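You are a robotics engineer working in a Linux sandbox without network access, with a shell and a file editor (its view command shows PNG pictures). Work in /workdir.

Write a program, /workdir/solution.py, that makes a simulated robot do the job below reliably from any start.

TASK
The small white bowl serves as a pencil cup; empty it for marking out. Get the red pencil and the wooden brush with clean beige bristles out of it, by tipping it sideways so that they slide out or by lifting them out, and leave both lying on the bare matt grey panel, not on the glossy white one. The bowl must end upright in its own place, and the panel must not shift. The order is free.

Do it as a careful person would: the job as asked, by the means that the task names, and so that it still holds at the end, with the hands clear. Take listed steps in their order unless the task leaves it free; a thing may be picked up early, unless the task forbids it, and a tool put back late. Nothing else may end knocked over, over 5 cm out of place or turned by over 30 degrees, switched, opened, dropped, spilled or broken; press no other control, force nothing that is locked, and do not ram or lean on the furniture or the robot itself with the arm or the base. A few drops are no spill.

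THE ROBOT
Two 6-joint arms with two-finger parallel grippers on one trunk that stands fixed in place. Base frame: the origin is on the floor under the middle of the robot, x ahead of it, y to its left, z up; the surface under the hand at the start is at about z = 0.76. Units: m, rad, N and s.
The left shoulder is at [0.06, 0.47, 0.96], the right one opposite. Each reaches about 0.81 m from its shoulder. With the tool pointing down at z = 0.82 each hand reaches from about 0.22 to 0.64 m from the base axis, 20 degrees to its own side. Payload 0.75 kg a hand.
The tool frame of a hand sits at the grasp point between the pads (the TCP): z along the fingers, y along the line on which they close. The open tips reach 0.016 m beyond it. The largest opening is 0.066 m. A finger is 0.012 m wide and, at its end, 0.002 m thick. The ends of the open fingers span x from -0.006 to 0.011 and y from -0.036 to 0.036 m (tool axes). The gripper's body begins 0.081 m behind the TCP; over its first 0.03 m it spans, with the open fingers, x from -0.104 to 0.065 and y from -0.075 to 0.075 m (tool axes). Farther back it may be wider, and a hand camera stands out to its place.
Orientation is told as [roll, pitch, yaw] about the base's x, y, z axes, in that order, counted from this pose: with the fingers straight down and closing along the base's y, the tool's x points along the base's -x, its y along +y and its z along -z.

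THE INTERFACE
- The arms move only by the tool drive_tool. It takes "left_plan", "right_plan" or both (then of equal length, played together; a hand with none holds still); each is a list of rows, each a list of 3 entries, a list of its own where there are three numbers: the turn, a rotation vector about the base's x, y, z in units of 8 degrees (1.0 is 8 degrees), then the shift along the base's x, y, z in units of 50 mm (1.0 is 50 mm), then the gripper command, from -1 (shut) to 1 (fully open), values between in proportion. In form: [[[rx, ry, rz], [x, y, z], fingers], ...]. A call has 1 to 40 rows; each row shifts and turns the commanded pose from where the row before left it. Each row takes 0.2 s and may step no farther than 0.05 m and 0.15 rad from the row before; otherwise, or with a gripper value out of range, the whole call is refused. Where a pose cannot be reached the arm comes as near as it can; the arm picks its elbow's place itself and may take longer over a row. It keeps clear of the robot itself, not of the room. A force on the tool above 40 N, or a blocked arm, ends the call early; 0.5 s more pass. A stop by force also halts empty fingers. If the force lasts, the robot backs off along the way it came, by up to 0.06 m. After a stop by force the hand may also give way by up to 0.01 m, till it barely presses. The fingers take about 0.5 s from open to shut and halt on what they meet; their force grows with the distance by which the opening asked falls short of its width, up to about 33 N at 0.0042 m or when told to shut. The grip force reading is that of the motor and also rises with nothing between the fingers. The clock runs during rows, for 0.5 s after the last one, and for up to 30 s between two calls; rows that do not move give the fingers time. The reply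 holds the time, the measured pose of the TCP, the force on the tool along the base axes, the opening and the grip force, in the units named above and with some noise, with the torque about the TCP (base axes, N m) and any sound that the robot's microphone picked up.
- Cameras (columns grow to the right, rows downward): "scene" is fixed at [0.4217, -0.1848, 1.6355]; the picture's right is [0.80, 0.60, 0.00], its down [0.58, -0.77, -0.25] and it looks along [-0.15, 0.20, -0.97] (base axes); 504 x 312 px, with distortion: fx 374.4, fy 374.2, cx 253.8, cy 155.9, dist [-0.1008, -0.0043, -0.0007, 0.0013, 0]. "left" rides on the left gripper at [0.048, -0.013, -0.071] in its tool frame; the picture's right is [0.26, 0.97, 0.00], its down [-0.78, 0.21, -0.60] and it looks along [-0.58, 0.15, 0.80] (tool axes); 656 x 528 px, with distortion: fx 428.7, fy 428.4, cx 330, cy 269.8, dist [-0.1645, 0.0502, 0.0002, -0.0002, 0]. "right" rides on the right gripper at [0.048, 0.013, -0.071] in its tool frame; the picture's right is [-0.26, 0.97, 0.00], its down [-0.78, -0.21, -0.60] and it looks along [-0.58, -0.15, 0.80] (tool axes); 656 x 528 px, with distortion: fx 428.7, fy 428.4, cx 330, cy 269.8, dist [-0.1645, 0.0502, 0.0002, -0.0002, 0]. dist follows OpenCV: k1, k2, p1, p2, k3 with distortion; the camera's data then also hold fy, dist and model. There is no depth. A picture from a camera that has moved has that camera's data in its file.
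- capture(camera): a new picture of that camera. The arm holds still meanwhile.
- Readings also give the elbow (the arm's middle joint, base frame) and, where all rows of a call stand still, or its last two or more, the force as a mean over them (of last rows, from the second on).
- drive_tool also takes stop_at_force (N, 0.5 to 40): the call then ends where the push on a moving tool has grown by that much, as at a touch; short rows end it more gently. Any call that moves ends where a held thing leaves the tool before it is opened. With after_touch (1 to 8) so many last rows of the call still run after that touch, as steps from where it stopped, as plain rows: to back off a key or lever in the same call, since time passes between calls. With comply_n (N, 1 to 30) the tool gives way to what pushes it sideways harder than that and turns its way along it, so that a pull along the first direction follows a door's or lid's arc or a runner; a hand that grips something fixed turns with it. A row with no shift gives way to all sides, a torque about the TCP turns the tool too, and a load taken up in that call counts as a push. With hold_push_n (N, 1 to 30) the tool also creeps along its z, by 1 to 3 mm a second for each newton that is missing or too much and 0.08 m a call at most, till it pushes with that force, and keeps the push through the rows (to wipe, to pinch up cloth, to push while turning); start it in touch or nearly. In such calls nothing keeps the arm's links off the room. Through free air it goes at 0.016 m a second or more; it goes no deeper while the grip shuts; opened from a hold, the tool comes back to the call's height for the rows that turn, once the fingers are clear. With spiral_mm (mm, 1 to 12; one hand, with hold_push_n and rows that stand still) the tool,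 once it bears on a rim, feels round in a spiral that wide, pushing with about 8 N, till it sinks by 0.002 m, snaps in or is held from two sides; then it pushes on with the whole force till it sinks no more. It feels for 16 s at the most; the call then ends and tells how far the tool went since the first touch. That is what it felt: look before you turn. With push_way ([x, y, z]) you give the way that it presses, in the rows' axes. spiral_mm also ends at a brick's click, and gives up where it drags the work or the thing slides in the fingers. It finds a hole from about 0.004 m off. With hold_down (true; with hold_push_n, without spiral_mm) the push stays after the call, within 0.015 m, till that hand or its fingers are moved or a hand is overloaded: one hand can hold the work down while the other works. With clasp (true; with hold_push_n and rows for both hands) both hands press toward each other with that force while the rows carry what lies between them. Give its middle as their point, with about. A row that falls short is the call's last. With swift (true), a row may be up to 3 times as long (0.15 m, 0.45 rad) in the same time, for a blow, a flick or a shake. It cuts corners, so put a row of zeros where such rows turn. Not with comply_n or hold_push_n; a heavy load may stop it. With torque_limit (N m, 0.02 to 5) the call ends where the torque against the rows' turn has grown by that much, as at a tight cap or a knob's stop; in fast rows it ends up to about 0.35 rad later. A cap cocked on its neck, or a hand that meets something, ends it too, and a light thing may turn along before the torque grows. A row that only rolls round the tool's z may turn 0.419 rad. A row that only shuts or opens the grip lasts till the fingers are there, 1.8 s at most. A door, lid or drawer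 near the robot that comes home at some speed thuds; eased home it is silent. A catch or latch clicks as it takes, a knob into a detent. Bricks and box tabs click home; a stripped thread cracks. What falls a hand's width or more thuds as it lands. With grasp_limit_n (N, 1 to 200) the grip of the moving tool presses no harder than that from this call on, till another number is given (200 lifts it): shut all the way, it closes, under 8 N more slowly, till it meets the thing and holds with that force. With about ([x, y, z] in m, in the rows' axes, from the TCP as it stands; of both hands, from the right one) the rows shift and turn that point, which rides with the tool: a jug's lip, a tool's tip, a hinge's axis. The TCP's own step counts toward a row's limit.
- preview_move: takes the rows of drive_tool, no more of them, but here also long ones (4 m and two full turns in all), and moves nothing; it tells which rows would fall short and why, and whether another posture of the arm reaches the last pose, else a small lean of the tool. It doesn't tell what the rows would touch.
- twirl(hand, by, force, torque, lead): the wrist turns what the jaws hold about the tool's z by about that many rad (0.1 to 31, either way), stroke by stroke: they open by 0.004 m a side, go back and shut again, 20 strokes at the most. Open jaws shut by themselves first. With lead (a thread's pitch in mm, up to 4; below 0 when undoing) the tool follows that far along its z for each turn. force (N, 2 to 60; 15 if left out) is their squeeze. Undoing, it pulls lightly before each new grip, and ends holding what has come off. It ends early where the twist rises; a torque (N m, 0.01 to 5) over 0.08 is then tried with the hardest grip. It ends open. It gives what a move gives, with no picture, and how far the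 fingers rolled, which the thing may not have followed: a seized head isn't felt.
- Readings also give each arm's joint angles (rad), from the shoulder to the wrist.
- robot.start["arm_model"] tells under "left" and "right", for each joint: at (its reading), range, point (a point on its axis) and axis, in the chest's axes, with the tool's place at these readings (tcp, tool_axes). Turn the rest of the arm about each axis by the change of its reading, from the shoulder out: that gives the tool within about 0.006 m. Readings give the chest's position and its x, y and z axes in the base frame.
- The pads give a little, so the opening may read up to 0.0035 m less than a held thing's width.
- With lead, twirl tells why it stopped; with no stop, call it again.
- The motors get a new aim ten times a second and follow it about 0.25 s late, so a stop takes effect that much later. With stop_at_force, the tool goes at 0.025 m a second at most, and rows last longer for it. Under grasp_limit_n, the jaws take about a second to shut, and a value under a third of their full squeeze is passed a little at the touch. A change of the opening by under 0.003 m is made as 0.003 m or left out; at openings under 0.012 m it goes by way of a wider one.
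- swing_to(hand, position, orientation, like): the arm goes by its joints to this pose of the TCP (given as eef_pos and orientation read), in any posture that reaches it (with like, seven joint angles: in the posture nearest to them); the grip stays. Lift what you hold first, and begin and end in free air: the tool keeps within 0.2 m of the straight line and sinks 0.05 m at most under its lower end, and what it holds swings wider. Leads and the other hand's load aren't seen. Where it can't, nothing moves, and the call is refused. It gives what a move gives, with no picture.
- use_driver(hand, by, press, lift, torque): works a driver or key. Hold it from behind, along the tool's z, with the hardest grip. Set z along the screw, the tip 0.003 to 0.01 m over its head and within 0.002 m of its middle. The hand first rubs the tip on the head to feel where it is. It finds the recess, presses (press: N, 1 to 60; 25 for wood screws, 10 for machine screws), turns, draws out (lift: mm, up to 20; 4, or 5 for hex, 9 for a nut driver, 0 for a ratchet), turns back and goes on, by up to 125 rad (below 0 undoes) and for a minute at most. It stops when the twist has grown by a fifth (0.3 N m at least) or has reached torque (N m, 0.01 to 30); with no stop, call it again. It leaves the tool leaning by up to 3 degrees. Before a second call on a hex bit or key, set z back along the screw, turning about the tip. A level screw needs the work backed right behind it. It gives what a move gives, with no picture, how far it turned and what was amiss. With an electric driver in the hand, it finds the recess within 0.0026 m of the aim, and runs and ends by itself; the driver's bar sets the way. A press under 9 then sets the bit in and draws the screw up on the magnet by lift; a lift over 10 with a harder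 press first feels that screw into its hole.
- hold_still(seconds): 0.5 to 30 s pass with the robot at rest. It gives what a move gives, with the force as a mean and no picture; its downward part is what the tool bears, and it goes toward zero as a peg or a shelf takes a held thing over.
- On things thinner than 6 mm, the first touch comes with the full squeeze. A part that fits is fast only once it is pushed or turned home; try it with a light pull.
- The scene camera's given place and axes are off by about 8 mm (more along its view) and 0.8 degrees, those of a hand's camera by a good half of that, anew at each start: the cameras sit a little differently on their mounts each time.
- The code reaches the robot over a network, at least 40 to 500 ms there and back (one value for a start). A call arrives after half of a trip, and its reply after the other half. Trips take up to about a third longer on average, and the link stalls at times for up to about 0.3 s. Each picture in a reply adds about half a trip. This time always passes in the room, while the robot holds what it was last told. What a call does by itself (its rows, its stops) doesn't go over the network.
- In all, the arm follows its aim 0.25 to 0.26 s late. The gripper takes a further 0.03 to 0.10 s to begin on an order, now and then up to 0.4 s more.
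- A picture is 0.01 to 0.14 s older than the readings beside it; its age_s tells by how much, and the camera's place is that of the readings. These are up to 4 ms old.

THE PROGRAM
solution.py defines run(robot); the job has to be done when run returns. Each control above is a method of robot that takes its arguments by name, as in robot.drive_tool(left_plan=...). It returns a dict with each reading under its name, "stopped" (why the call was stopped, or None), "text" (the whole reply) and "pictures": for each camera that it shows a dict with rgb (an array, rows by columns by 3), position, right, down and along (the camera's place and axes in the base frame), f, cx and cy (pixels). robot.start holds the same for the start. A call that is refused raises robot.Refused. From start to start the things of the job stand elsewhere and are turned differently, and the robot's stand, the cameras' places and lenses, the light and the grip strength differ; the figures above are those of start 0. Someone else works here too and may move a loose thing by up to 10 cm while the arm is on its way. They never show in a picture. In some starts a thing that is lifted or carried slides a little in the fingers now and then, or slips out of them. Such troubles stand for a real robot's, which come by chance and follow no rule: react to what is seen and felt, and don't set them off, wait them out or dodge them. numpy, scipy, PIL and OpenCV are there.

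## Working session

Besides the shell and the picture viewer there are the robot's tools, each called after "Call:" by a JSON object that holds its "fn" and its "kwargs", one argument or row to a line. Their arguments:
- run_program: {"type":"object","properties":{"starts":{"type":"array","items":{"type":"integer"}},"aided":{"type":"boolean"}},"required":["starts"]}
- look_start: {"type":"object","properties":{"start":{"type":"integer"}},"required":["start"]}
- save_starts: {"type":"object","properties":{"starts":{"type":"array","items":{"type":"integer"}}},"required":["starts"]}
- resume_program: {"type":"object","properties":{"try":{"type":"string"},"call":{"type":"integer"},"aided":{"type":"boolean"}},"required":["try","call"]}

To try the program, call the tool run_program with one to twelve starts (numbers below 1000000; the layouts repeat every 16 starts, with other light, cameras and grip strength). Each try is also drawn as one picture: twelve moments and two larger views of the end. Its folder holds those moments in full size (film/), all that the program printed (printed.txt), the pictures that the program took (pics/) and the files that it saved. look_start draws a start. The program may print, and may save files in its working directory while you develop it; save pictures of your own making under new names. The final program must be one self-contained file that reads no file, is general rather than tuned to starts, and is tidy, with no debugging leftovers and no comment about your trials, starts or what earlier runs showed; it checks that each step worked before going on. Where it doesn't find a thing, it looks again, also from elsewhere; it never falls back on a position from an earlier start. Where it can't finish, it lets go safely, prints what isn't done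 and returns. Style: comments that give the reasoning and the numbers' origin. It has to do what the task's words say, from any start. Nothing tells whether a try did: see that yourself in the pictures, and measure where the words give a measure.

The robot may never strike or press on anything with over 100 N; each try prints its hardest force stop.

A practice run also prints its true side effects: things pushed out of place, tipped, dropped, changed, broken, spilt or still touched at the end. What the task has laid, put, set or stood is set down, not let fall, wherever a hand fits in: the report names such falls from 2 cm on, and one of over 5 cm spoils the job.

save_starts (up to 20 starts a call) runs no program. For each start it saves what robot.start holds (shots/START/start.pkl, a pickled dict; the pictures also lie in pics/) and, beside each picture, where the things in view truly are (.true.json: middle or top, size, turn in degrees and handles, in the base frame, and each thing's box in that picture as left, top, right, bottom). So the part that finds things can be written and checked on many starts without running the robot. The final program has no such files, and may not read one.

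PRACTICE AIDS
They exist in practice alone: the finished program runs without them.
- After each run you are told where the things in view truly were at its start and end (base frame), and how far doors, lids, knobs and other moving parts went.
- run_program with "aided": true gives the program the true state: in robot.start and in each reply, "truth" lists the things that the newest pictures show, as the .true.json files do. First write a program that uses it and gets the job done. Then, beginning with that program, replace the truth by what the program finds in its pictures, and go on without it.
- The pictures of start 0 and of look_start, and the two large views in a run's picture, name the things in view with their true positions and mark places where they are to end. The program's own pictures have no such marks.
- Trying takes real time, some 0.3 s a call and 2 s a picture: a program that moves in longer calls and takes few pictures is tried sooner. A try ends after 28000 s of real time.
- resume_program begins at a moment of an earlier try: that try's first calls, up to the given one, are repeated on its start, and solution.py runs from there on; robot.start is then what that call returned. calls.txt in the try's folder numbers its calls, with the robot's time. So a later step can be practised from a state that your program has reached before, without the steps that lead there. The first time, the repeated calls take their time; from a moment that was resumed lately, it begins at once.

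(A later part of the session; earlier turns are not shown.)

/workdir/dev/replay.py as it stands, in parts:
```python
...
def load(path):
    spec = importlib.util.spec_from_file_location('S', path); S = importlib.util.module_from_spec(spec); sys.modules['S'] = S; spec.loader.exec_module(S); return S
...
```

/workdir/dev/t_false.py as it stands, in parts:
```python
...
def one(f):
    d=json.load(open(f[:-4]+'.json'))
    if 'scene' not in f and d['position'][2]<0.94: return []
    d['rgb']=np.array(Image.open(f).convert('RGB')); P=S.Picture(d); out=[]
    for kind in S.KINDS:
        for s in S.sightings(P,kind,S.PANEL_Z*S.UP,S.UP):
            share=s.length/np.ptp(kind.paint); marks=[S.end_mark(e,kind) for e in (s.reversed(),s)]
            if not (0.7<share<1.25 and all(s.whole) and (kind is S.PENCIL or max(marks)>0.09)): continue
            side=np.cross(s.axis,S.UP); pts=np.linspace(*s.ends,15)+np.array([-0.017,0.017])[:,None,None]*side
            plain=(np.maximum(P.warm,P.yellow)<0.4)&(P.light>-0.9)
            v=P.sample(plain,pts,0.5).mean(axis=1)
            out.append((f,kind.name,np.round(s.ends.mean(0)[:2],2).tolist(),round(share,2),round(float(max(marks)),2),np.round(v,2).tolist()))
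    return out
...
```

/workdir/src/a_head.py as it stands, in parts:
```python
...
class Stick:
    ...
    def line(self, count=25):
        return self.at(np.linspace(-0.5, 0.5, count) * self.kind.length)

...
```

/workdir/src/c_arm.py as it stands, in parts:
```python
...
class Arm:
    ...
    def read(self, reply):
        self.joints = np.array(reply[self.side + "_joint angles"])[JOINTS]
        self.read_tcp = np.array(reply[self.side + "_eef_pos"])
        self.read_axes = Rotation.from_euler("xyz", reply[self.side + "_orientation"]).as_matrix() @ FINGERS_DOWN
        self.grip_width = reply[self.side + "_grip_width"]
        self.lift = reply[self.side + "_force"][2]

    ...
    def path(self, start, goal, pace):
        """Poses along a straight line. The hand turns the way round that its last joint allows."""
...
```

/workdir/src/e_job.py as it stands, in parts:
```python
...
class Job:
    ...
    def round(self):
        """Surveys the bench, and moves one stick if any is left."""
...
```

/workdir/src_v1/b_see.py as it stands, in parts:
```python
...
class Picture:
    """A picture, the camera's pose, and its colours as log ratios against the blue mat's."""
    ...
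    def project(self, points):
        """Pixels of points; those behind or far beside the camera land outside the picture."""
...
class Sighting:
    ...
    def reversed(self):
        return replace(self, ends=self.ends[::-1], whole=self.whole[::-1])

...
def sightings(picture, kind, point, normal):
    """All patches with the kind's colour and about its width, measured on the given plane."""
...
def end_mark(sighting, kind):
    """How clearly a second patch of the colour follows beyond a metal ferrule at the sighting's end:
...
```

```bash
cd /workdir && python - <<'E'
import pickle, numpy as np, collections
res=pickle.load(open('view/false.pkl','rb'))
print(len(res))
for cam in ('scene','hand'):
  for kind in ('pencil','brush'):
    r=[o for o in res if (('scene' in o[0])==(cam=='scene')) and o[1]==kind]
    far=[o for o in r if o[2][0]>0.62]
    near=[o for o in r if o[2][0]<=0.62]
    print(cam,kind,len(r),'far',len(far))
    for nm,g in (('far',far),('near',near)):
        if not g: continue
        m=np.array([min(o[5]) for o in g]); k=np.array([o[4] for o in g]); s=np.array([o[3] for o in g]); mean=np.array([np.mean(o[5]) for o in g])
        print('  ',nm,'minplain',np.percentile(m,[0,1,5,25,50,75,95,99,100]).round(2),'mean',np.percentile(mean,[0,1,5,25,50,75,95,99,100]).round(2),'mark',np.percentile(k,[0,1,5,25,50,75,95,100]).round(2))
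for o in res:
    if o[2][0]>0.62 or min(o[5])<0.6: print(o[0][5:],*o[1:])
E
```

```text
1991
scene pencil 373 far 0
   near minplain [0.56 0.58 1.   1.   1.   1.   1.   1.   1.  ] mean [0.78 0.79 1.   1.   1.   1.   1.   1.   1.  ] mark [0.   0.05 0.08 0.15 0.18 0.22 0.25 0.3 ]
scene brush 390 far 0
   near minplain [0.17 0.3  0.85 1.   1.   1.   1.   1.   1.  ] mean [0.59 0.65 0.93 1.   1.   1.   1.   1.   1.  ] mark [0.15 0.16 0.17 0.2  0.21 0.23 0.26 0.28]
hand pencil 606 far 5
   far minplain [0.   0.   0.   0.   0.   0.39 0.53 0.55 0.56] mean [0.   0.   0.   0.   0.   0.5  0.56 0.57 0.57] mark [0.   0.   0.   0.   0.01 0.04 0.06 0.06]
   near minplain [0.23 0.36 0.87 1.   1.   1.   1.   1.   1.  ] mean [0.41 0.5  0.94 1.   1.   1.   1.   1.   1.  ] mark [-0.01  0.    0.25  0.37  0.39  0.4   0.43  0.47]
hand brush 622 far 3
   far minplain [0.53 0.53 0.53 0.53 0.54 0.56 0.57 0.57 0.57] mean [0.76 0.77 0.77 0.77 0.77 0.78 0.78 0.78 0.78] mark [0.36 0.36 0.36 0.36 0.37 0.45 0.51 0.53]
   near minplain [0.04 0.73 0.87 1.   1.   1.   1.   1.   1.  ] mean [0.52 0.87 0.94 1.   1.   1.   1.   1.   1.  ] mark [0.13 0.15 0.18 0.21 0.22 0.25 0.47 0.78]
030_start79/pics/083_left.png pencil [0.56, -0.91] 0.75 0.0 [0.9200000166893005, 0.3499999940395355]
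030_start79/pics/083_left.png pencil [0.6, -1.01] 0.73 0.0 [0.7599999904632568, 0.5799999833106995]
030_start83/pics/011_right.png pencil [0.68, -0.15] 0.73 0.01 [0.0, 0.0]
030_start83/pics/046_right.png pencil [0.68, -0.15] 0.73 0.04 [0.0, 0.0]
031_start84/pics/009_left.png pencil [0.6, -1.06] 0.75 0.0 [0.3700000047683716, 0.4699999988079071]
032_start116/pics/011_left.png pencil [0.63, -1.12] 0.85 0.0 [0.5899999737739563, 0.5600000023841858]
032_start116/pics/085_left.png pencil [0.63, -1.13] 0.77 0.0 [0.6100000143051147, 0.38999998569488525]
032_start143/pics/035_scene.png pencil [0.43, 0.15] 1.01 0.24 [0.5899999737739563, 1.0]
032_start143/pics/035_scene.png brush [0.45, 0.17] 1.05 0.2 [1.0, 0.17000000178813934]
032_start143/pics/040_left.png pencil [0.44, 0.12] 1.0 0.38 [1.0, 0.3499999940395355]
032_start143/pics/040_left.png brush [0.46, 0.14] 1.17 0.21 [0.12999999523162842, 1.0]
032_start143/pics/043_left.png brush [0.44, 0.14] 1.24 0.22 [0.17000000178813934, 1.0]
032_start143/pics/045_left.png pencil [0.45, 0.12] 1.05 0.4 [1.0, 0.36000001430511475]
032_start143/pics/045_left.png brush [0.47, 0.15] 1.24 0.21 [0.12999999523162842, 1.0]
032_start148/pics/009_left.png pencil [0.56, -0.94] 0.71 0.0 [0.9100000262260437, 0.23000000417232513]
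032_start148/pics/011_left.png pencil [0.61, -1.04] 0.85 0.0 [0.5, 0.5099999904632568]
032_start148/pics/038_left.png pencil [0.61, -1.02] 0.76 0.0 [0.5, 0.5199999809265137]
032_start148/pics/075_left.png pencil [0.6, -1.04] 0.75 0.0 [0.5199999809265137, 0.46000000834465027]
032_start84/pics/133_left.png pencil [0.6, -1.06] 0.77 0.0 [0.4300000071525574, 0.44999998807907104]
034_start132/pics/011_left.png pencil [0.61, -1.04] 0.75 0.0 [0.36000001430511475, 0.46000000834465027]
026_start15/pics/011_left.png pencil [0.61, -1.1] 0.76 0.0 [0.5199999809265137, 0.3799999952316284]
026_start15/pics/021_left.png brush [0.66, -0.19] 0.82 0.37 [0.5299999713897705, 1.0]
026_start15/pics/050_left.png pencil [0.56, -0.99] 0.78 0.0 [1.0, 0.3400000035762787]
026_start15/pics/050_left.png pencil [0.61, -1.1] 0.75 0.0 [0.6100000143051147, 0.4300000071525574]
026_start4/pics/060_left.png brush [0.7, -0.17] 0.8 0.36 [0.5699999928474426, 1.0]
026_start56/pics/058_right.png pencil [0.4, -0.14] 0.76 0.0 [0.550000011920929, 1.0]
026_start56/pics/068_right.png pencil [0.38, -0.14] 1.0 0.39 [0.27000001072883606, 1.0]
026_start56/pics/068_right.png brush [0.36, -0.12] 1.16 0.23 [1.0, 0.5]
026_start56/pics/070_right.png pencil [0.38, -0.14] 0.96 0.41 [0.38999998569488525, 0.9300000071525574]
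026_start56/pics/070_right.png brush [0.36, -0.13] 1.15 0.22 [1.0, 0.28999999165534973]
026_start56/pics/072_right.png pencil [0.4, -0.15] 0.82 0.05 [0.23999999463558197, 0.9300000071525574]
026_start69/pics/050_scene.png pencil [0.42, -0.11] 0.92 0.17 [1.0, 0.5799999833106995]
026_start69/pics/050_scene.png brush [0.41, -0.13] 0.91 0.19 [0.3499999940395355, 1.0]
026_start69/pics/071_scene.png brush [0.41, -0.13] 0.91 0.2 [0.3700000047683716, 1.0]
026_start69/pics/090_scene.png pencil [0.42, -0.11] 0.92 0.15 [1.0, 0.5799999833106995]
026_start69/pics/090_scene.png brush [0.41, -0.13] 0.91 0.19 [0.3499999940395355, 1.0]
026_start69/pics/108_scene.png pencil [0.42, -0.11] 0.92 0.16 [1.0, 0.5799999833106995]
026_start69/pics/108_scene.png brush [0.41, -0.13] 0.91 0.19 [0.30000001192092896, 1.0]
026_start69/pics/125_scene.png pencil [0.42, -0.11] 0.92 0.16 [1.0, 0.5600000023841858]
026_start69/pics/125_scene.png brush [0.41, -0.13] 0.91 0.2 [0.28999999165534973, 1.0]
026_start69/pics/142_scene.png brush [0.41, -0.13] 0.91 0.19 [0.3400000035762787, 1.0]
026_start69/pics/159_scene.png pencil [0.42, -0.11] 0.92 0.16 [1.0, 0.5799999833106995]
026_start69/pics/159_scene.png brush [0.41, -0.13] 0.91 0.19 [0.3100000023841858, 1.0]
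026_start69/pics/176_scene.png pencil [0.42, -0.11] 0.92 0.16 [1.0, 0.5600000023841858]
026_start69/pics/176_scene.png brush [0.41, -0.13] 0.91 0.2 [0.3100000023841858, 1.0]
026_start69/pics/192_scene.png pencil [0.42, -0.11] 0.92 0.17 [1.0, 0.5799999833106995]
026_start69/pics/192_scene.png brush [0.41, -0.13] 0.91 0.2 [0.28999999165534973, 1.0]
026_start69/pics/208_scene.png pencil [0.42, -0.11] 0.92 0.16 [1.0, 0.5899999737739563]
026_start69/pics/208_scene.png brush [0.41, -0.13] 0.91 0.2 [0.3100000023841858, 1.0]
026_start69/pics/222_right.png pencil [0.8, 0.0] 0.89 0.06 [0.0, 0.0]
026_start69/pics/224_scene.png pencil [0.42, -0.11] 0.92 0.16 [1.0, 0.5799999833106995]
026_start69/pics/224_scene.png brush [0.41, -0.13] 0.91 0.19 [0.33000001311302185, 1.0]
026_start69/pics/240_scene.png pencil [0.42, -0.11] 0.92 0.17 [1.0, 0.5600000023841858]
026_start69/pics/240_scene.png brush [0.41, -0.13] 0.91 0.19 [0.25, 1.0]
026_start69/pics/256_scene.png pencil [0.42, -0.11] 0.92 0.15 [1.0, 0.5699999928474426]
026_start69/pics/256_scene.png brush [0.41, -0.13] 0.91 0.19 [0.3199999928474426, 1.0]
026_start69/pics/272_scene.png brush [0.41, -0.13] 0.91 0.2 [0.33000001311302185, 1.0]
026_start9/pics/054_left.png brush [0.6, -0.12] 1.2 0.34 [0.03999999910593033, 1.0]
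026_start999999/pics/011_left.png pencil [0.61, -1.06] 0.79 0.0 [0.7099999785423279, 0.5299999713897705]
027_start4/pics/011_left.png pencil [0.61, -1.04] 0.93 0.0 [0.36000001430511475, 0.5400000214576721]
027_start4/pics/016_left.png brush [0.68, -0.16] 0.87 0.53 [0.5400000214576721, 1.0]
```

```bash
cd /workdir && python - <<'E'
import json, numpy as np, cv2, sys
from PIL import Image
sys.path.insert(0,'dev'); import final_v3 as S
fs=['026_start15/pics/021_left.png','026_start4/pics/060_left.png','026_start9/pics/054_left.png','027_start4/pics/016_left.png']
tiles=[]
for f in fs:
    f='runs/'+f
    d=json.load(open(f[:-4]+'.json')); d['rgb']=np.array(Image.open(f).convert('RGB')); P=S.Picture(d); im=d['rgb'].copy()
    kind=S.BRUSH
    for s in S.sightings(P,kind,S.PANEL_Z*S.UP,S.UP):
        share=s.length/np.ptp(kind.paint); marks=[S.end_mark(e,kind) for e in (s.reversed(),s)]
        if 0.7<share<1.25 and all(s.whole) and max(marks)>0.09:
            px=P.project(s.ends).astype(int); cv2.line(im,tuple(px[0].tolist()),tuple(px[1].tolist()),(255,0,255),1); print(f,s.ends.round(3).tolist(),s.width,marks)
    tiles.append(im)
Image.fromarray(np.vstack([np.hstack(tiles[:2]),np.hstack(tiles[2:])])).save('view/fb.png')
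E
```

```text
runs/026_start15/pics/021_left.png [[0.466, 0.079, 0.768], [0.477, 0.209, 0.768]] 0.02071866163296225 [np.float32(0.23696312), np.float32(-0.060325198)]
runs/026_start15/pics/021_left.png [[0.609, -0.192, 0.768], [0.702, -0.183, 0.768]] 0.005857479283921134 [np.float32(0.37344024), np.float32(0.12610552)]
runs/026_start4/pics/060_left.png [[0.652, -0.167, 0.768], [0.743, -0.172, 0.768]] 0.005419116857734105 [np.float32(0.36306086), np.float32(0.35128686)]
runs/026_start9/pics/054_left.png [[0.532, -0.115, 0.768], [0.668, -0.119, 0.768]] 0.005392975795658096 [np.float32(0.34401944), np.float32(-0.101369284)]
runs/027_start4/pics/016_left.png [[0.634, -0.16, 0.768], [0.733, -0.162, 0.768]] 0.005834556343937796 [np.float32(0.44585106), np.float32(0.53179586)]
```

View /workdir/view/fb.png

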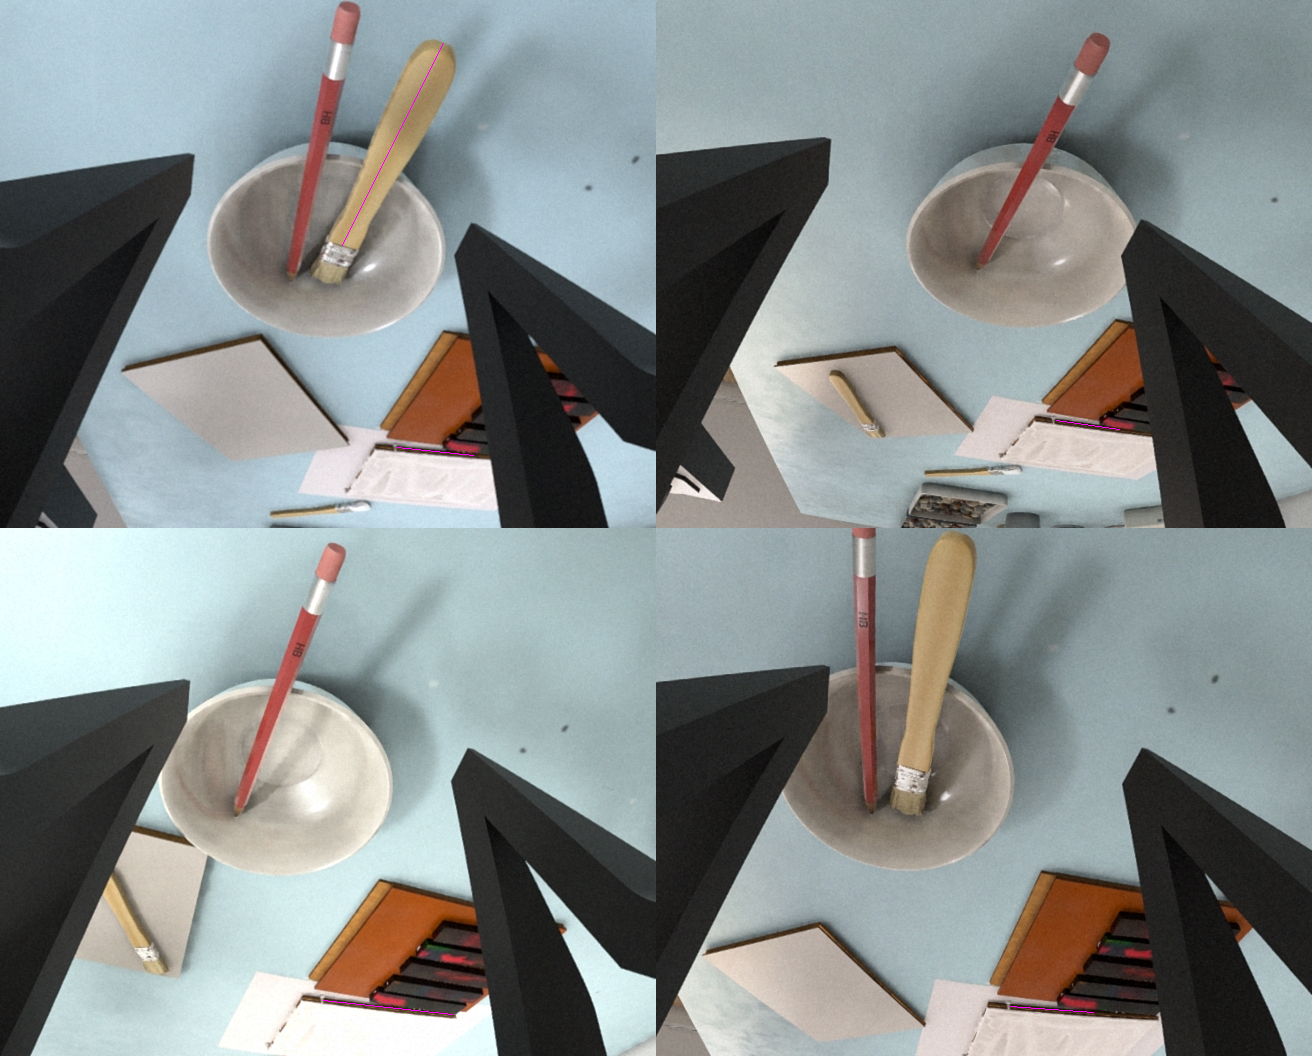

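```bash
cd /workdir && sed -i 's/np.round(v,2).tolist()))/np.round(v,2).tolist(),round(float(s.width),4)))/' dev/t_false.py && time python dev/t_false.py runs/032_start* runs/034_start* runs/026_start{15,4,9,56} runs/027_start4 runs/030_start83 && python - <<'E'
import pickle, numpy as np
res=pickle.load(open('view/false.pkl','rb'))
for cam in ('scene','hand'):
  for kind in ('pencil','brush'):
    r=[o for o in res if (('scene' in o[0])==(cam=='scene')) and o[1]==kind]
    w=np.sort([o[6] for o in r]); print(cam,kind,len(r),w[:12],np.percentile(w,[5,50,95]))
E
cat dev/endcheck.py; ls runs/034_start117
```

```text
972 871
scene pencil 147 [0.0054 0.0056 0.0058 0.0061 0.0063 0.0063 0.0067 0.0067 0.0067 0.0068
 0.0068 0.007 ] [0.0067 0.0084 0.0115]
scene brush 166 [0.0107 0.011  0.0112 0.0113 0.0117 0.0117 0.0119 0.0119 0.012  0.012
 0.012  0.012 ] [0.012  0.0138 0.0149]
hand pencil 259 [0.0029 0.0035 0.0039 0.0041 0.0044 0.0045 0.0046 0.0053 0.0056 0.0056
 0.0057 0.0058] [0.00589 0.0074  0.00871]
hand brush 299 [0.0054 0.0054 0.0058 0.0059 0.0088 0.0128 0.0128 0.013  0.013  0.013
 0.0131 0.0131] [0.01358 0.0157  0.0213 ]
"""Independent check of a finished try from its first and last scene pictures.
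Bowl and panel shift by sub-pixel template matching of their outlines; montage of both crops."""
import sys, glob, json, os
import numpy as np, cv2
from PIL import Image, ImageDraw
sys.path.insert(0, '/workdir')
import solution as S

def load(p):
    d = json.load(open(p[:-4] + '.json')); d['rgb'] = np.array(Image.open(p).convert('RGB')); return d

def rim_fit(pic, guess):
    # radial edge of the greyness map, circle fit on the rim plane
    g = pic.warm - 0.5 * pic.yellow
    ang = np.linspace(0, 2*np.pi, 90, endpoint=False); r = np.arange(0.045, 0.075, 0.0005)
    c = guess.copy()
    for _ in range(3):
        pts = c + r[None, :, None] * np.stack([np.cos(ang), np.sin(ang), 0*ang], -1)[:, None]
        v = pic.sample(g, pts, 0.0)
        from scipy import ndimage
        d = -ndimage.gaussian_filter1d(v, 2, axis=1, order=1)
        e = pts[np.arange(len(ang)), d.argmax(1)]
        from scipy.optimize import least_squares
        f = least_squares(lambda x: np.linalg.norm(e[:, :2] - x[:2], axis=1) - x[2], np.r_[c[:2], 0.059], loss='cauchy', f_scale=0.001)
        c = np.r_[f.x[:2], c[2]]
    return c, f.x[2]

tiles = []
for run in sys.argv[2:]:
    sc = sorted(glob.glob(run + '/pics/*_scene.png'))
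    a, b = load(sc[1]), load(sc[-1])
    A, B = S.Picture(a), S.Picture(b)
    b0, b1 = S.find_bowl(A), S.find_bowl(B)
    p0, p1 = S.find_panel(A), S.find_panel(B)
    if b0 is None or b1 is None or p0 is None or p1 is None:
        print(run, 'not all seen', b0, b1, p0, p1)
        c = np.array([0.38, 0.0, 0.77])
    else:
        (c0, r0), (c1, r1) = rim_fit(A, b0), rim_fit(B, b1)
        print(os.path.basename(run), 'bowl shift %.1f mm' % (1000*np.linalg.norm(c1-c0)), 'radius %.1f -> %.1f' % (1000*r0, 1000*r1), 'scene pics', len(sc)-1)
        c = (b1 + p1.middle) / 2
    u, v = B.project(c).astype(int)
    row = []
    for d in (a, b):
        im = np.pad(d['rgb'], ((120,120),(120,120),(0,0)))[v+120-100:v+120+100, u+120-100:u+120+100]
        row.append(cv2.resize(im, (260, 260), interpolation=cv2.INTER_CUBIC))
    t = Image.fromarray(np.hstack(row)); ImageDraw.Draw(t).text((4, 4), os.path.basename(run), fill=(255, 255, 0))
    tiles.append(np.array(t))
while len(tiles) % 3: tiles.append(np.zeros_like(tiles[0]))
Image.fromarray(np.vstack([np.hstack(tiles[i:i+3]) for i in range(0, len(tiles), 3)])).save(sys.argv[1])
calls.txt
film
film.png
log.pkl
notes.txt
pics
printed.txt
solution.py
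real	0m23.306s
user	0m43.563s
sys	0m1.976s
```

```bash
cd /workdir && cut -c1-260 runs/034_start117/notes.txt | head -70; cat dev/spy.py | head -80
```

```text
  5    TRUE pencil [485. 199. 810.] -90.0 23 [0.778, 0.842]
  5    TRUE paint brush [510. 199. 809.] -93.0 20 [0.776, 0.842]
  5 survey [panel [ 426. -122.] yaw 72.0] [504. 162. 811.] [pen [489.7 200.3 811. ] yaw 89.8 rise 20.1] [bru [514.9 198.2 811. ] yaw 87.2 rise 20.5]
  5 plan [left c=3.7 final=True s=-6 way=1 lean=-30 -> [bru [440.8 -76.3 772. ] yaw 152.0 rise 0.0]]
  7    TRUE bare panel [ 419. -128.  764.] -110.0 0 [0.76, 0.768]
  7    TRUE small bowl [500. 160. 786.] -90.0 0 [0.76, 0.811]
  9 panel [panel [ 420.1 -133.5] yaw 69.6] [0.  0.  0.4] [-1.95  3.35 -0.  ]
 15 bowls [496.1 160.5 811. ] [500.1 160.5 811. ] [492.1 158.5 811. ]
 15 plan [left c=3.8 final=True s=-11 way=1 lean=-35 -> [bru [432.6 -99.7 772. ] yaw 144.6 rise 0.0]]
 17 close fit [bru [505.8 194.7 808.3] yaw 84.6 rise 20.1] 2.2 <97 w15.3 10> [  0. -25. -75.]
 19 close fit [bru [506.8 194.6 807.5] yaw 84.5 rise 19.9] 2.4 <90 w14.2 10> [  0.   0. -35.]
 23 at grasp [ 0.9  0.3 -1.4] [ 0.03 -0.    0.05]
 24 grip 0.0143
 30 at release [-0.1  0.7 -2. ] [bru [432.6 -98.9 780.1] yaw 143.9 rise -0.1]
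 35    TRUE pencil [486. 198. 810.] -90.0 23 [0.778, 0.842]
 35    TRUE paint brush [437. -95. 772.] -36.0 0 [0.767, 0.777]
 35 survey [panel [ 418. -138.] yaw 72.0] [498. 150. 811.] [pen [484.5 188.  811. ] yaw 89.1 rise 20.1] [bru [ 435.9 -105.5  768. ] yaw 144.5 rise 0.0]
 35 plan [left c=4.8 final=False s=-9 way=1 lean=-5 -> [pen [300.   30.  763.8] yaw 90.0 rise 0.0]]
 37    TRUE bare panel [ 418. -131.  764.] -110.0 0 [0.76, 0.768]
 37    TRUE small bowl [500. 159. 786.] -90.0 0 [0.76, 0.811]
 37 panel [panel [ 417.  -137.2] yaw 69.8] [0. 0. 2.] [-1.85  3.21  0.  ]
 43 bowls [495.  158.8 811. ] [497.  158.8 811. ] [491.  156.8 811. ]
 43 plan [left c=4.8 final=False s=-9 way=1 lean=-5 -> [pen [300.   30.  763.8] yaw 90.0 rise 0.0]]
 45 close fit [pen [488.3 192.7 808.3] yaw 88.2 rise 19.0] 2.1 <126 w6.5 10> [  0. -25. -75.]
 47 close fit [pen [487.8 193.4 808.8] yaw 88.1 rise 18.9] 2.2 <117 w6.1 10> [  0.   0. -35.]
 51 at grasp [-1.   0.8 -2.7] [-0.07  0.14  0.04]
 52 grip 0.0062
 58 at release [-0.   2.5 -0.4] [pen [300.1  32.6 770.7] yaw 89.7 rise 0.7]
 63    TRUE pencil [299.  38. 764.] -88.0 18 [0.759, 0.769]
 63 survey [panel [ 418. -136.] yaw 72.0] [498. 150. 811.] [pen [298.5  29.2 768. ] yaw 92.6 rise 0.0] [bru [ 435.1 -104.5  768. ] yaw 144.6 rise 0.0]
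 63 plan [right c=0.1 final=True s=-0 way=-1 lean=0 -> [pen [ 411.8 -155.   771.8] yaw -43.0 rise 0.0]]
 67 panel [panel [ 418.8 -127.2] yaw 69.9] [0.  0.  1.2] [ 1.35  4.18 -0.01]
 73 bowls 
 73 plan [right c=0.4 final=True s=-0 way=-1 lean=0 -> [pen [ 411.9 -146.   771.8] yaw -45.1 rise 0.0]]
 75 close fit [pen [294.5  52.  761.6] yaw 92.1 rise 1.9] 1.8 <120 w6.0 01> [  0.  25. -75.]
 77 close fit [pen [294.8  52.1 761.2] yaw 92.2 rise 1.9] 1.9 <117 w6.1 01> [  0.   0. -35.]
 81 felt 0.0000 0.0050 6.5
 81 at grasp [ 2.5 -1.  -5. ] [-0.    0.53 -0.07]
 82 STOPPED stopped in row 1 (right hand): the force on the tool passed its limit at 40 N (the readings are from after the stop); the commanded pose is now the measured one time: 127.5 | left_eef_pos: [0.3119, 0.47, 1.0132] | left_orientation: [0.003, -0.038, 
 82 SETBACK Setback('the right arm stopped: stopped in row 1 (right hand): the force on the tool passed its limit at 40 N (the readings are from after the stop); the commanded pose is now the measured one')
 88    TRUE pencil [295.  33. 764.] -88.0 36 [0.758, 0.769]
 88 survey [panel [ 418. -128.] yaw 72.0] [498. 160. 811.] [pen [294.8  34.4 768. ] yaw 92.3 rise 0.0] [bru [435.8 -95.7 768. ] yaw 144.6 rise 0.0]
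 88 plan [right c=1.7 final=True s=-0 way=-1 lean=0 -> [pen [ 411.8 -147.   771.8] yaw -43.0 rise 0.0]]
 90 panel [panel [ 418.9 -126. ] yaw 70.0] [0. 0. 1.] [ 1.21  3.96 -0.01]
 96 bowls 
 96 plan [right c=1.7 final=True s=-0 way=-1 lean=0 -> [pen [ 412.  -144.8  771.8] yaw -45.0 rise 0.0]]
 98 close fit [pen [291.5  46.6 762.8] yaw 92.3 rise 1.7] 1.5 <120 w6.5 01> [  0.  25. -75.]
100 close fit [pen [291.3  46.1 762.3] yaw 92.3 rise 1.6] 1.8 <116 w6.3 01> [  0.   0. -35.]
104 at grasp [ 0.  -1.2 -3.4] [-0.12  0.24  0.21]
105 grip 0.0054
111 at release [ 1.6 -0.4  0.1] [pen [ 413.7 -145.2  774. ] yaw -45.0 rise 0.0]
116    TRUE pencil [ 412. -148.  772.] 134.0 36 [0.766, 0.777]
116 survey [panel [ 418. -126.] yaw 72.0] [500. 162. 811.] [pen [ 411.6 -147.   768. ] yaw -45.9 rise 0.0] [bru [436.4 -94.2 768. ] yaw 144.2 rise 0.0]
116 cpu 13.6


# ======================= development only
import pickle, traceback, time as _time
def _fmt(a):
    if isinstance(a, Stick):
        return f"[{a.kind.name[:3]} {np.round(a.middle*1e3,1)} yaw {np.degrees(np.arctan2(a.axis[1],a.axis[0])):.1f} rise {np.degrees(np.arcsin(a.axis[2])):.1f}]"
    if isinstance(a, Panel):
        return f"[panel {np.round(a.middle[:2]*1e3,1)} yaw {np.degrees(wrap(a.yaw,np.pi)):.1f}]"
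    if isinstance(a, Plan):
        h=a.hold
        return f"[{h.arm.side} c={a.cost:.1f} final={a.final} s={-h.stick.middle@h.stick.axis*1e3:.0f} way={np.sign(h.stick.axis[0]):.0f} lean={np.degrees(np.arcsin(h.stick.axis[2])):.0f} -> {_fmt(a.spot)}]"
    if isinstance(a, Sighting):
        return f"<{a.length*1e3:.0f} w{a.width*1e3:.1f} {int(a.whole[0])}{int(a.whole[1])}>"
    if isinstance(a, (list,tuple)):
        return ' '.join(_fmt(b) for b in a)
    if isinstance(a, np.ndarray):
        if a.shape==(6,): return f"{np.round(a[:3]*1e3,1)} {np.round(np.degrees(a[3:]),2)}"
        return str(np.round(a*1e3,1)) if np.abs(a).max()<1 else str(np.round(a,1))
    if isinstance(a, (float,np.floating)):
        return f"{a:.4f}" if abs(a)<0.1 else f"{a:.1f}"
    return str(a)
_notes=open('notes.txt','w')
def note(*a):
    _notes.write(f"{_spy.n:3d} "+_fmt(a)+"\n"); _notes.flush()
class Spy:
    def __init__(s, robot):
        s.r=robot; s.start=robot.start; s.Refused=robot.Refused; s.log=[]; s.n=0; s.last={}
    def __getattr__(s, name):
        f=getattr(s.r,name)
        def call(**k):
            s.n+=1
            try: r=f(**k)
            except Exception as e:
                s.log.append((name,k,('refused',str(e)))); raise
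            s.log.append((name,k,r))
            if r.get('stopped'): note('STOPPED',r['stopped'],r['text'][:300].replace('\n',' | '))
            if 'sound' in r.get('text','') or 'heard' in r.get('text',''): note('SOUND',[l for l in r['text'].split('\n') if 'sound' in l or 'heard' in l])
            if name=='capture':
                for t in r.get('truth',[]):
                    if t['name'] in('pencil','paint brush','small bowl','bare panel') and 'centre' in t and 'size' in t:
                        v=(tuple(t['centre']),t['yaw'],t.get('tilt'))
                        if s.last.get(t['name'])!=v: s.last[t['name']]=v; note('   TRUE',t['name'],*v[0:1].__class__(np.array(x) for x in v[0:1]),v[1],v[2],str(t.get('foot_top_z')))
            return r
        return call
_run=run
def run(robot):
    global _spy
    _spy=Spy(robot); t0=_time.process_time()
    try: _run(_spy)
    except Exception: traceback.print_exc(); note(traceback.format_exc())
    note('cpu',_time.process_time()-t0)
    pickle.dump((robot.start,_spy.log),open('log.pkl','wb'))
```

```bash
cd /workdir && cat dev/touch2.py; python dev/touch2.py runs/034_start* 2>&1 | tail -40; python - <<'E'
import pickle
for o in pickle.load(open('/workdir/view/false.pkl','rb')):
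    if o[1]=='pencil' and o[6]<0.0055 or o[1]=='brush' and o[6]<0.011: print(o[0][5:],*o[1:5],o[6])
E
```

```text
import sys, pickle, numpy as np, re, os
sys.path.insert(0,'.')
import solution as S
from scipy.spatial.transform import Rotation as R
np.set_printoptions(suppress=True, linewidth=200)
num = lambda s: np.array([float(x) for x in s.split()])
out=[]; free=[]
for run in sys.argv[1:]:
    if not os.path.exists(run + '/notes.txt') or not os.path.exists(run + '/log.pkl'): continue
    notes = open(run + '/notes.txt').read().split('\n'); start, log = pickle.load(open(run + '/log.pkl', 'rb'))
    for i,(name,k,r) in enumerate(log):
        if name=='drive_tool' and isinstance(r,dict):
            s=list(k)[0].split('_')[0]
            if r[s+'_eef_pos'][2]>0.80: free.append((np.linalg.norm(r[s+'_force']), r[s+'_joint angles'][3], r[s+'_eef_pos'][2]))
    last = None
    for l in notes:
        if 'close fit' in l: last = l
        if 'at grasp' in l:
            m = re.search(r'\[(\w+) \[(.*?)\] yaw (\S+) rise (\S+)\]', last)
            if not m: continue
            n = int(l.split()[0]); mid = num(m.group(2)); flat = mid[2] < 785 and abs(float(m.group(4))) < 8
            res = num(re.search(r'\[(.*?)\]', l).group(1))[2]
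            rs = [r for _, k, r in log[n-3:n]]; s = list(log[n-1][1])[0].split('_')[0]
            z = R.from_euler('xyz', rs[-1][s + '_orientation']).as_matrix() @ S.FINGERS_DOWN[:, 2]
            left = [(np.array(rs[-1][s + '_eef_pos']) - r[s + '_eef_pos']) @ z * 1e3 - res for r in rs]
            Fz = [r[s + '_force'][2] for r in rs]
            out.append((left[1] - 6, f"{run[5:]:16s}{n:4d} {'flat' if flat else 'bowl'} short {left[0]-20:5.1f} {left[1]-6:5.1f} {left[2]:5.1f}  last leg went {left[1]-left[2]:4.1f}  Fz {Fz}  dFz {Fz[1]-Fz[0]:4.1f} |F| {np.linalg.norm(rs[-1][s+'_force']):.0f}"))
for _, l in sorted(out)[::-1][:22]: print(l)
print(len(out))
free=np.array(free); 
for lo,hi in ((0,0.6),(0.6,0.7),(0.7,0.8),(0.8,0.9),(0.9,1.1),(1.1,3)):
    f=free[(free[:,1]>=lo)&(free[:,1]<hi),0]; print('elbow',lo,hi,len(f), np.round(np.percentile(f,[50,90,99,100]),0) if len(f) else '')
034_start132      53 flat short  -2.6   3.2   1.5  last leg went  7.7  Fz [3.6, 4.3, 8.2]  dFz  0.7 |F| 10
034_start117     104 flat short  -0.6   1.7   3.4  last leg went  4.3  Fz [3.5, 5.0, 6.3]  dFz  1.5 |F| 32
034_start132     125 flat short  -0.9   1.0   2.3  last leg went  4.7  Fz [4.8, 6.2, 11.9]  dFz  1.4 |F| 13
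034_start127      53 flat short   0.2   0.8   0.4  last leg went  6.4  Fz [4.8, 5.3, 6.6]  dFz  0.5 |F| 33
034_start999999   53 flat short  -2.5   0.7   0.0  last leg went  6.7  Fz [5.7, 5.2, 7.4]  dFz -0.5 |F| 7
034_start127      81 bowl short  -2.1   0.4   2.0  last leg went  4.4  Fz [4.8, 4.9, 5.0]  dFz  0.1 |F| 7
034_start69       83 flat short   0.8   0.4   2.9  last leg went  3.5  Fz [4.2, 5.6, 11.1]  dFz  1.4 |F| 15
034_start143     125 bowl short  -2.8   0.3  -0.1  last leg went  6.4  Fz [5.1, 5.6, 4.6]  dFz  0.5 |F| 7
034_start143      68 flat short  -1.8   0.3   1.0  last leg went  5.3  Fz [5.7, 5.0, 9.2]  dFz -0.7 |F| 9
034_start132      82 bowl short  -1.1   0.2   0.6  last leg went  5.6  Fz [3.3, 4.6, 2.6]  dFz  1.3 |F| 10
034_start69       23 bowl short  -0.4   0.2   0.4  last leg went  5.8  Fz [3.9, 3.1, 5.9]  dFz -0.8 |F| 8
034_start69       52 bowl short  -0.9   0.1  -1.1  last leg went  7.2  Fz [4.7, 4.4, 4.9]  dFz -0.3 |F| 6
034_start132      23 bowl short  -1.8   0.0  -1.0  last leg went  7.0  Fz [4.4, 5.8, 4.5]  dFz  1.4 |F| 6
034_start117      23 bowl short  -0.5  -0.2   1.4  last leg went  4.4  Fz [2.6, 5.3, 7.1]  dFz  2.7 |F| 10
034_start127      23 bowl short  -1.7  -0.6   0.4  last leg went  5.0  Fz [5.0, 5.3, 5.4]  dFz  0.3 |F| 8
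034_start999999   81 bowl short  -1.7  -0.7  -2.1  last leg went  7.4  Fz [5.4, 5.4, 5.3]  dFz  0.0 |F| 9
034_start999999  110 flat short  -1.0  -1.0   3.0  last leg went  2.0  Fz [4.3, 4.3, 9.4]  dFz  0.0 |F| 11
034_start143      97 flat short   4.9  -1.1   1.4  last leg went  3.5  Fz [6.1, 5.3, 10.5]  dFz -0.8 |F| 11
034_start117      81 flat short   0.2  -1.3   5.0  last leg went -0.3  Fz [5.1, 8.3, 14.8]  dFz  3.2 |F| 27
034_start127     109 flat short  -0.9  -1.5   3.1  last leg went  1.4  Fz [5.6, 3.3, 4.2]  dFz -2.3 |F| 11
034_start117      51 bowl short  -1.3  -1.7   2.7  last leg went  1.6  Fz [4.5, 4.1, 5.2]  dFz -0.4 |F| 8
034_start999999   23 bowl short   1.0  -2.2   1.2  last leg went  2.6  Fz [5.2, 4.5, 5.5]  dFz -0.7 |F| 7
23
elbow 0 0.6 1 [15. 15. 15. 15.]
elbow 0.6 0.7 3 [32. 33. 33. 33.]
elbow 0.7 0.8 12 [28. 32. 33. 33.]
elbow 0.8 0.9 36 [25. 28. 31. 32.]
elbow 0.9 1.1 80 [18. 27. 29. 32.]
elbow 1.1 3 311 [15. 21. 24. 26.]
032_start148/pics/009_left.png pencil [0.56, -0.94] 0.71 0.0 0.0041
032_start148/pics/038_left.png pencil [0.61, -1.02] 0.76 0.0 0.0045
034_start127/pics/043_scene.png brush [0.29, 0.07] 0.96 0.22 0.0107
034_start69/pics/084_scene.png pencil [0.32, 0.03] 0.98 0.17 0.0054
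026_start15/pics/011_left.png pencil [0.61, -1.1] 0.76 0.0 0.0035
026_start15/pics/021_left.png brush [0.66, -0.19] 0.82 0.37 0.0059
026_start15/pics/050_left.png pencil [0.61, -1.1] 0.75 0.0 0.0046
026_start4/pics/060_left.png brush [0.7, -0.17] 0.8 0.36 0.0054
026_start9/pics/054_left.png brush [0.6, -0.12] 1.2 0.34 0.0054
026_start56/pics/058_right.png pencil [0.4, -0.14] 0.76 0.0 0.0029
026_start56/pics/072_right.png pencil [0.4, -0.15] 0.82 0.05 0.0039
026_start56/pics/104_right.png brush [0.56, -0.22] 0.93 0.25 0.0088
027_start4/pics/011_left.png pencil [0.61, -1.04] 0.93 0.0 0.0044
027_start4/pics/016_left.png brush [0.68, -0.16] 0.87 0.53 0.0058
027_start4/pics/208_right.png pencil [0.32, 0.06] 1.08 0.29 0.0053
```

```bash
cd /workdir && cat > dev/touch3.py <<'E'
import sys, pickle, numpy as np, re, os
rows=[]
for run in sys.argv[1:]:
    if not os.path.exists(run + '/notes.txt') or not os.path.exists(run + '/log.pkl'): continue
    notes = open(run + '/notes.txt').read().split('\n')
    try: start, log = pickle.load(open(run + '/log.pkl', 'rb'))
    except Exception: continue
    last=None
    for l in notes:
        if 'close fit' in l: last = l
        if 'at grasp' in l and last:
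            m = re.search(r'\[(\w+) \[(.*?)\] yaw (\S+) rise (\S+)\]', last)
            if not m: continue
            n = int(l.split()[0]); mid = [float(x) for x in m.group(2).split()]; flat = mid[2] < 785 and abs(float(m.group(4))) < 8
            rs = [r for _, k, r in log[n-3:n]]; s = list(log[n-1][1])[0].split('_')[0]
            try: rows.append((run[5:],n,flat,[r[s + '_force'][2] for r in rs], round(float(np.linalg.norm(rs[-1][s+'_force'])))))
            except Exception: pass
for flat in (True,False):
    F=np.array([r[3] for r in rows if r[2]==flat]); print(flat,len(F)); 
    for j in range(3): print('  leg',j,np.percentile(F[:,j],[0,5,25,50,75,90,95,99,100]).round(1))
for r in rows:
    if max(r[3][:2])>6.8: print(r)
E
python dev/touch3.py runs/02[4-9]_* runs/03*
python - <<'E'
from PIL import Image
Image.open('/workdir/runs/026_start56/pics/104_right.png').save('/workdir/view/fb2.png')
E
```

```text
True 39
  leg 0 [2.6 3.4 4.4 5.  5.5 5.8 6.1 6.2 6.2]
  leg 1 [2.5 3.2 4.4 5.1 5.4 6.1 6.6 8.  8.3]
  leg 2 [ 3.9  4.2  6.4  8.1 10.8 13.2 14.  16.6 17.7]
False 93
  leg 0 [0.2 2.3 3.5 5.1 5.6 6.3 6.5 7.  7.2]
  leg 1 [1.7 2.7 4.4 5.  5.6 6.2 6.7 6.9 7. ]
  leg 2 [1.4 2.3 3.8 4.8 5.4 5.9 6.3 7.  7.1]
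('026_start16', 54, False, [1.0, 7.0, 5.3], 8)
('026_start7', 99, False, [7.2, 6.9, 6.8], 7)
('026_start7', 208, False, [6.1, 6.9, 7.0], 7)
('027_start999999', 71, True, [4.4, 7.4, 13.9], 29)
('028_start56', 52, False, [7.0, 4.8, 6.4], 8)
('029_start16', 54, False, [2.3, 6.9, 5.8], 7)
('034_start117', 81, True, [5.1, 8.3, 14.8], 27)
```

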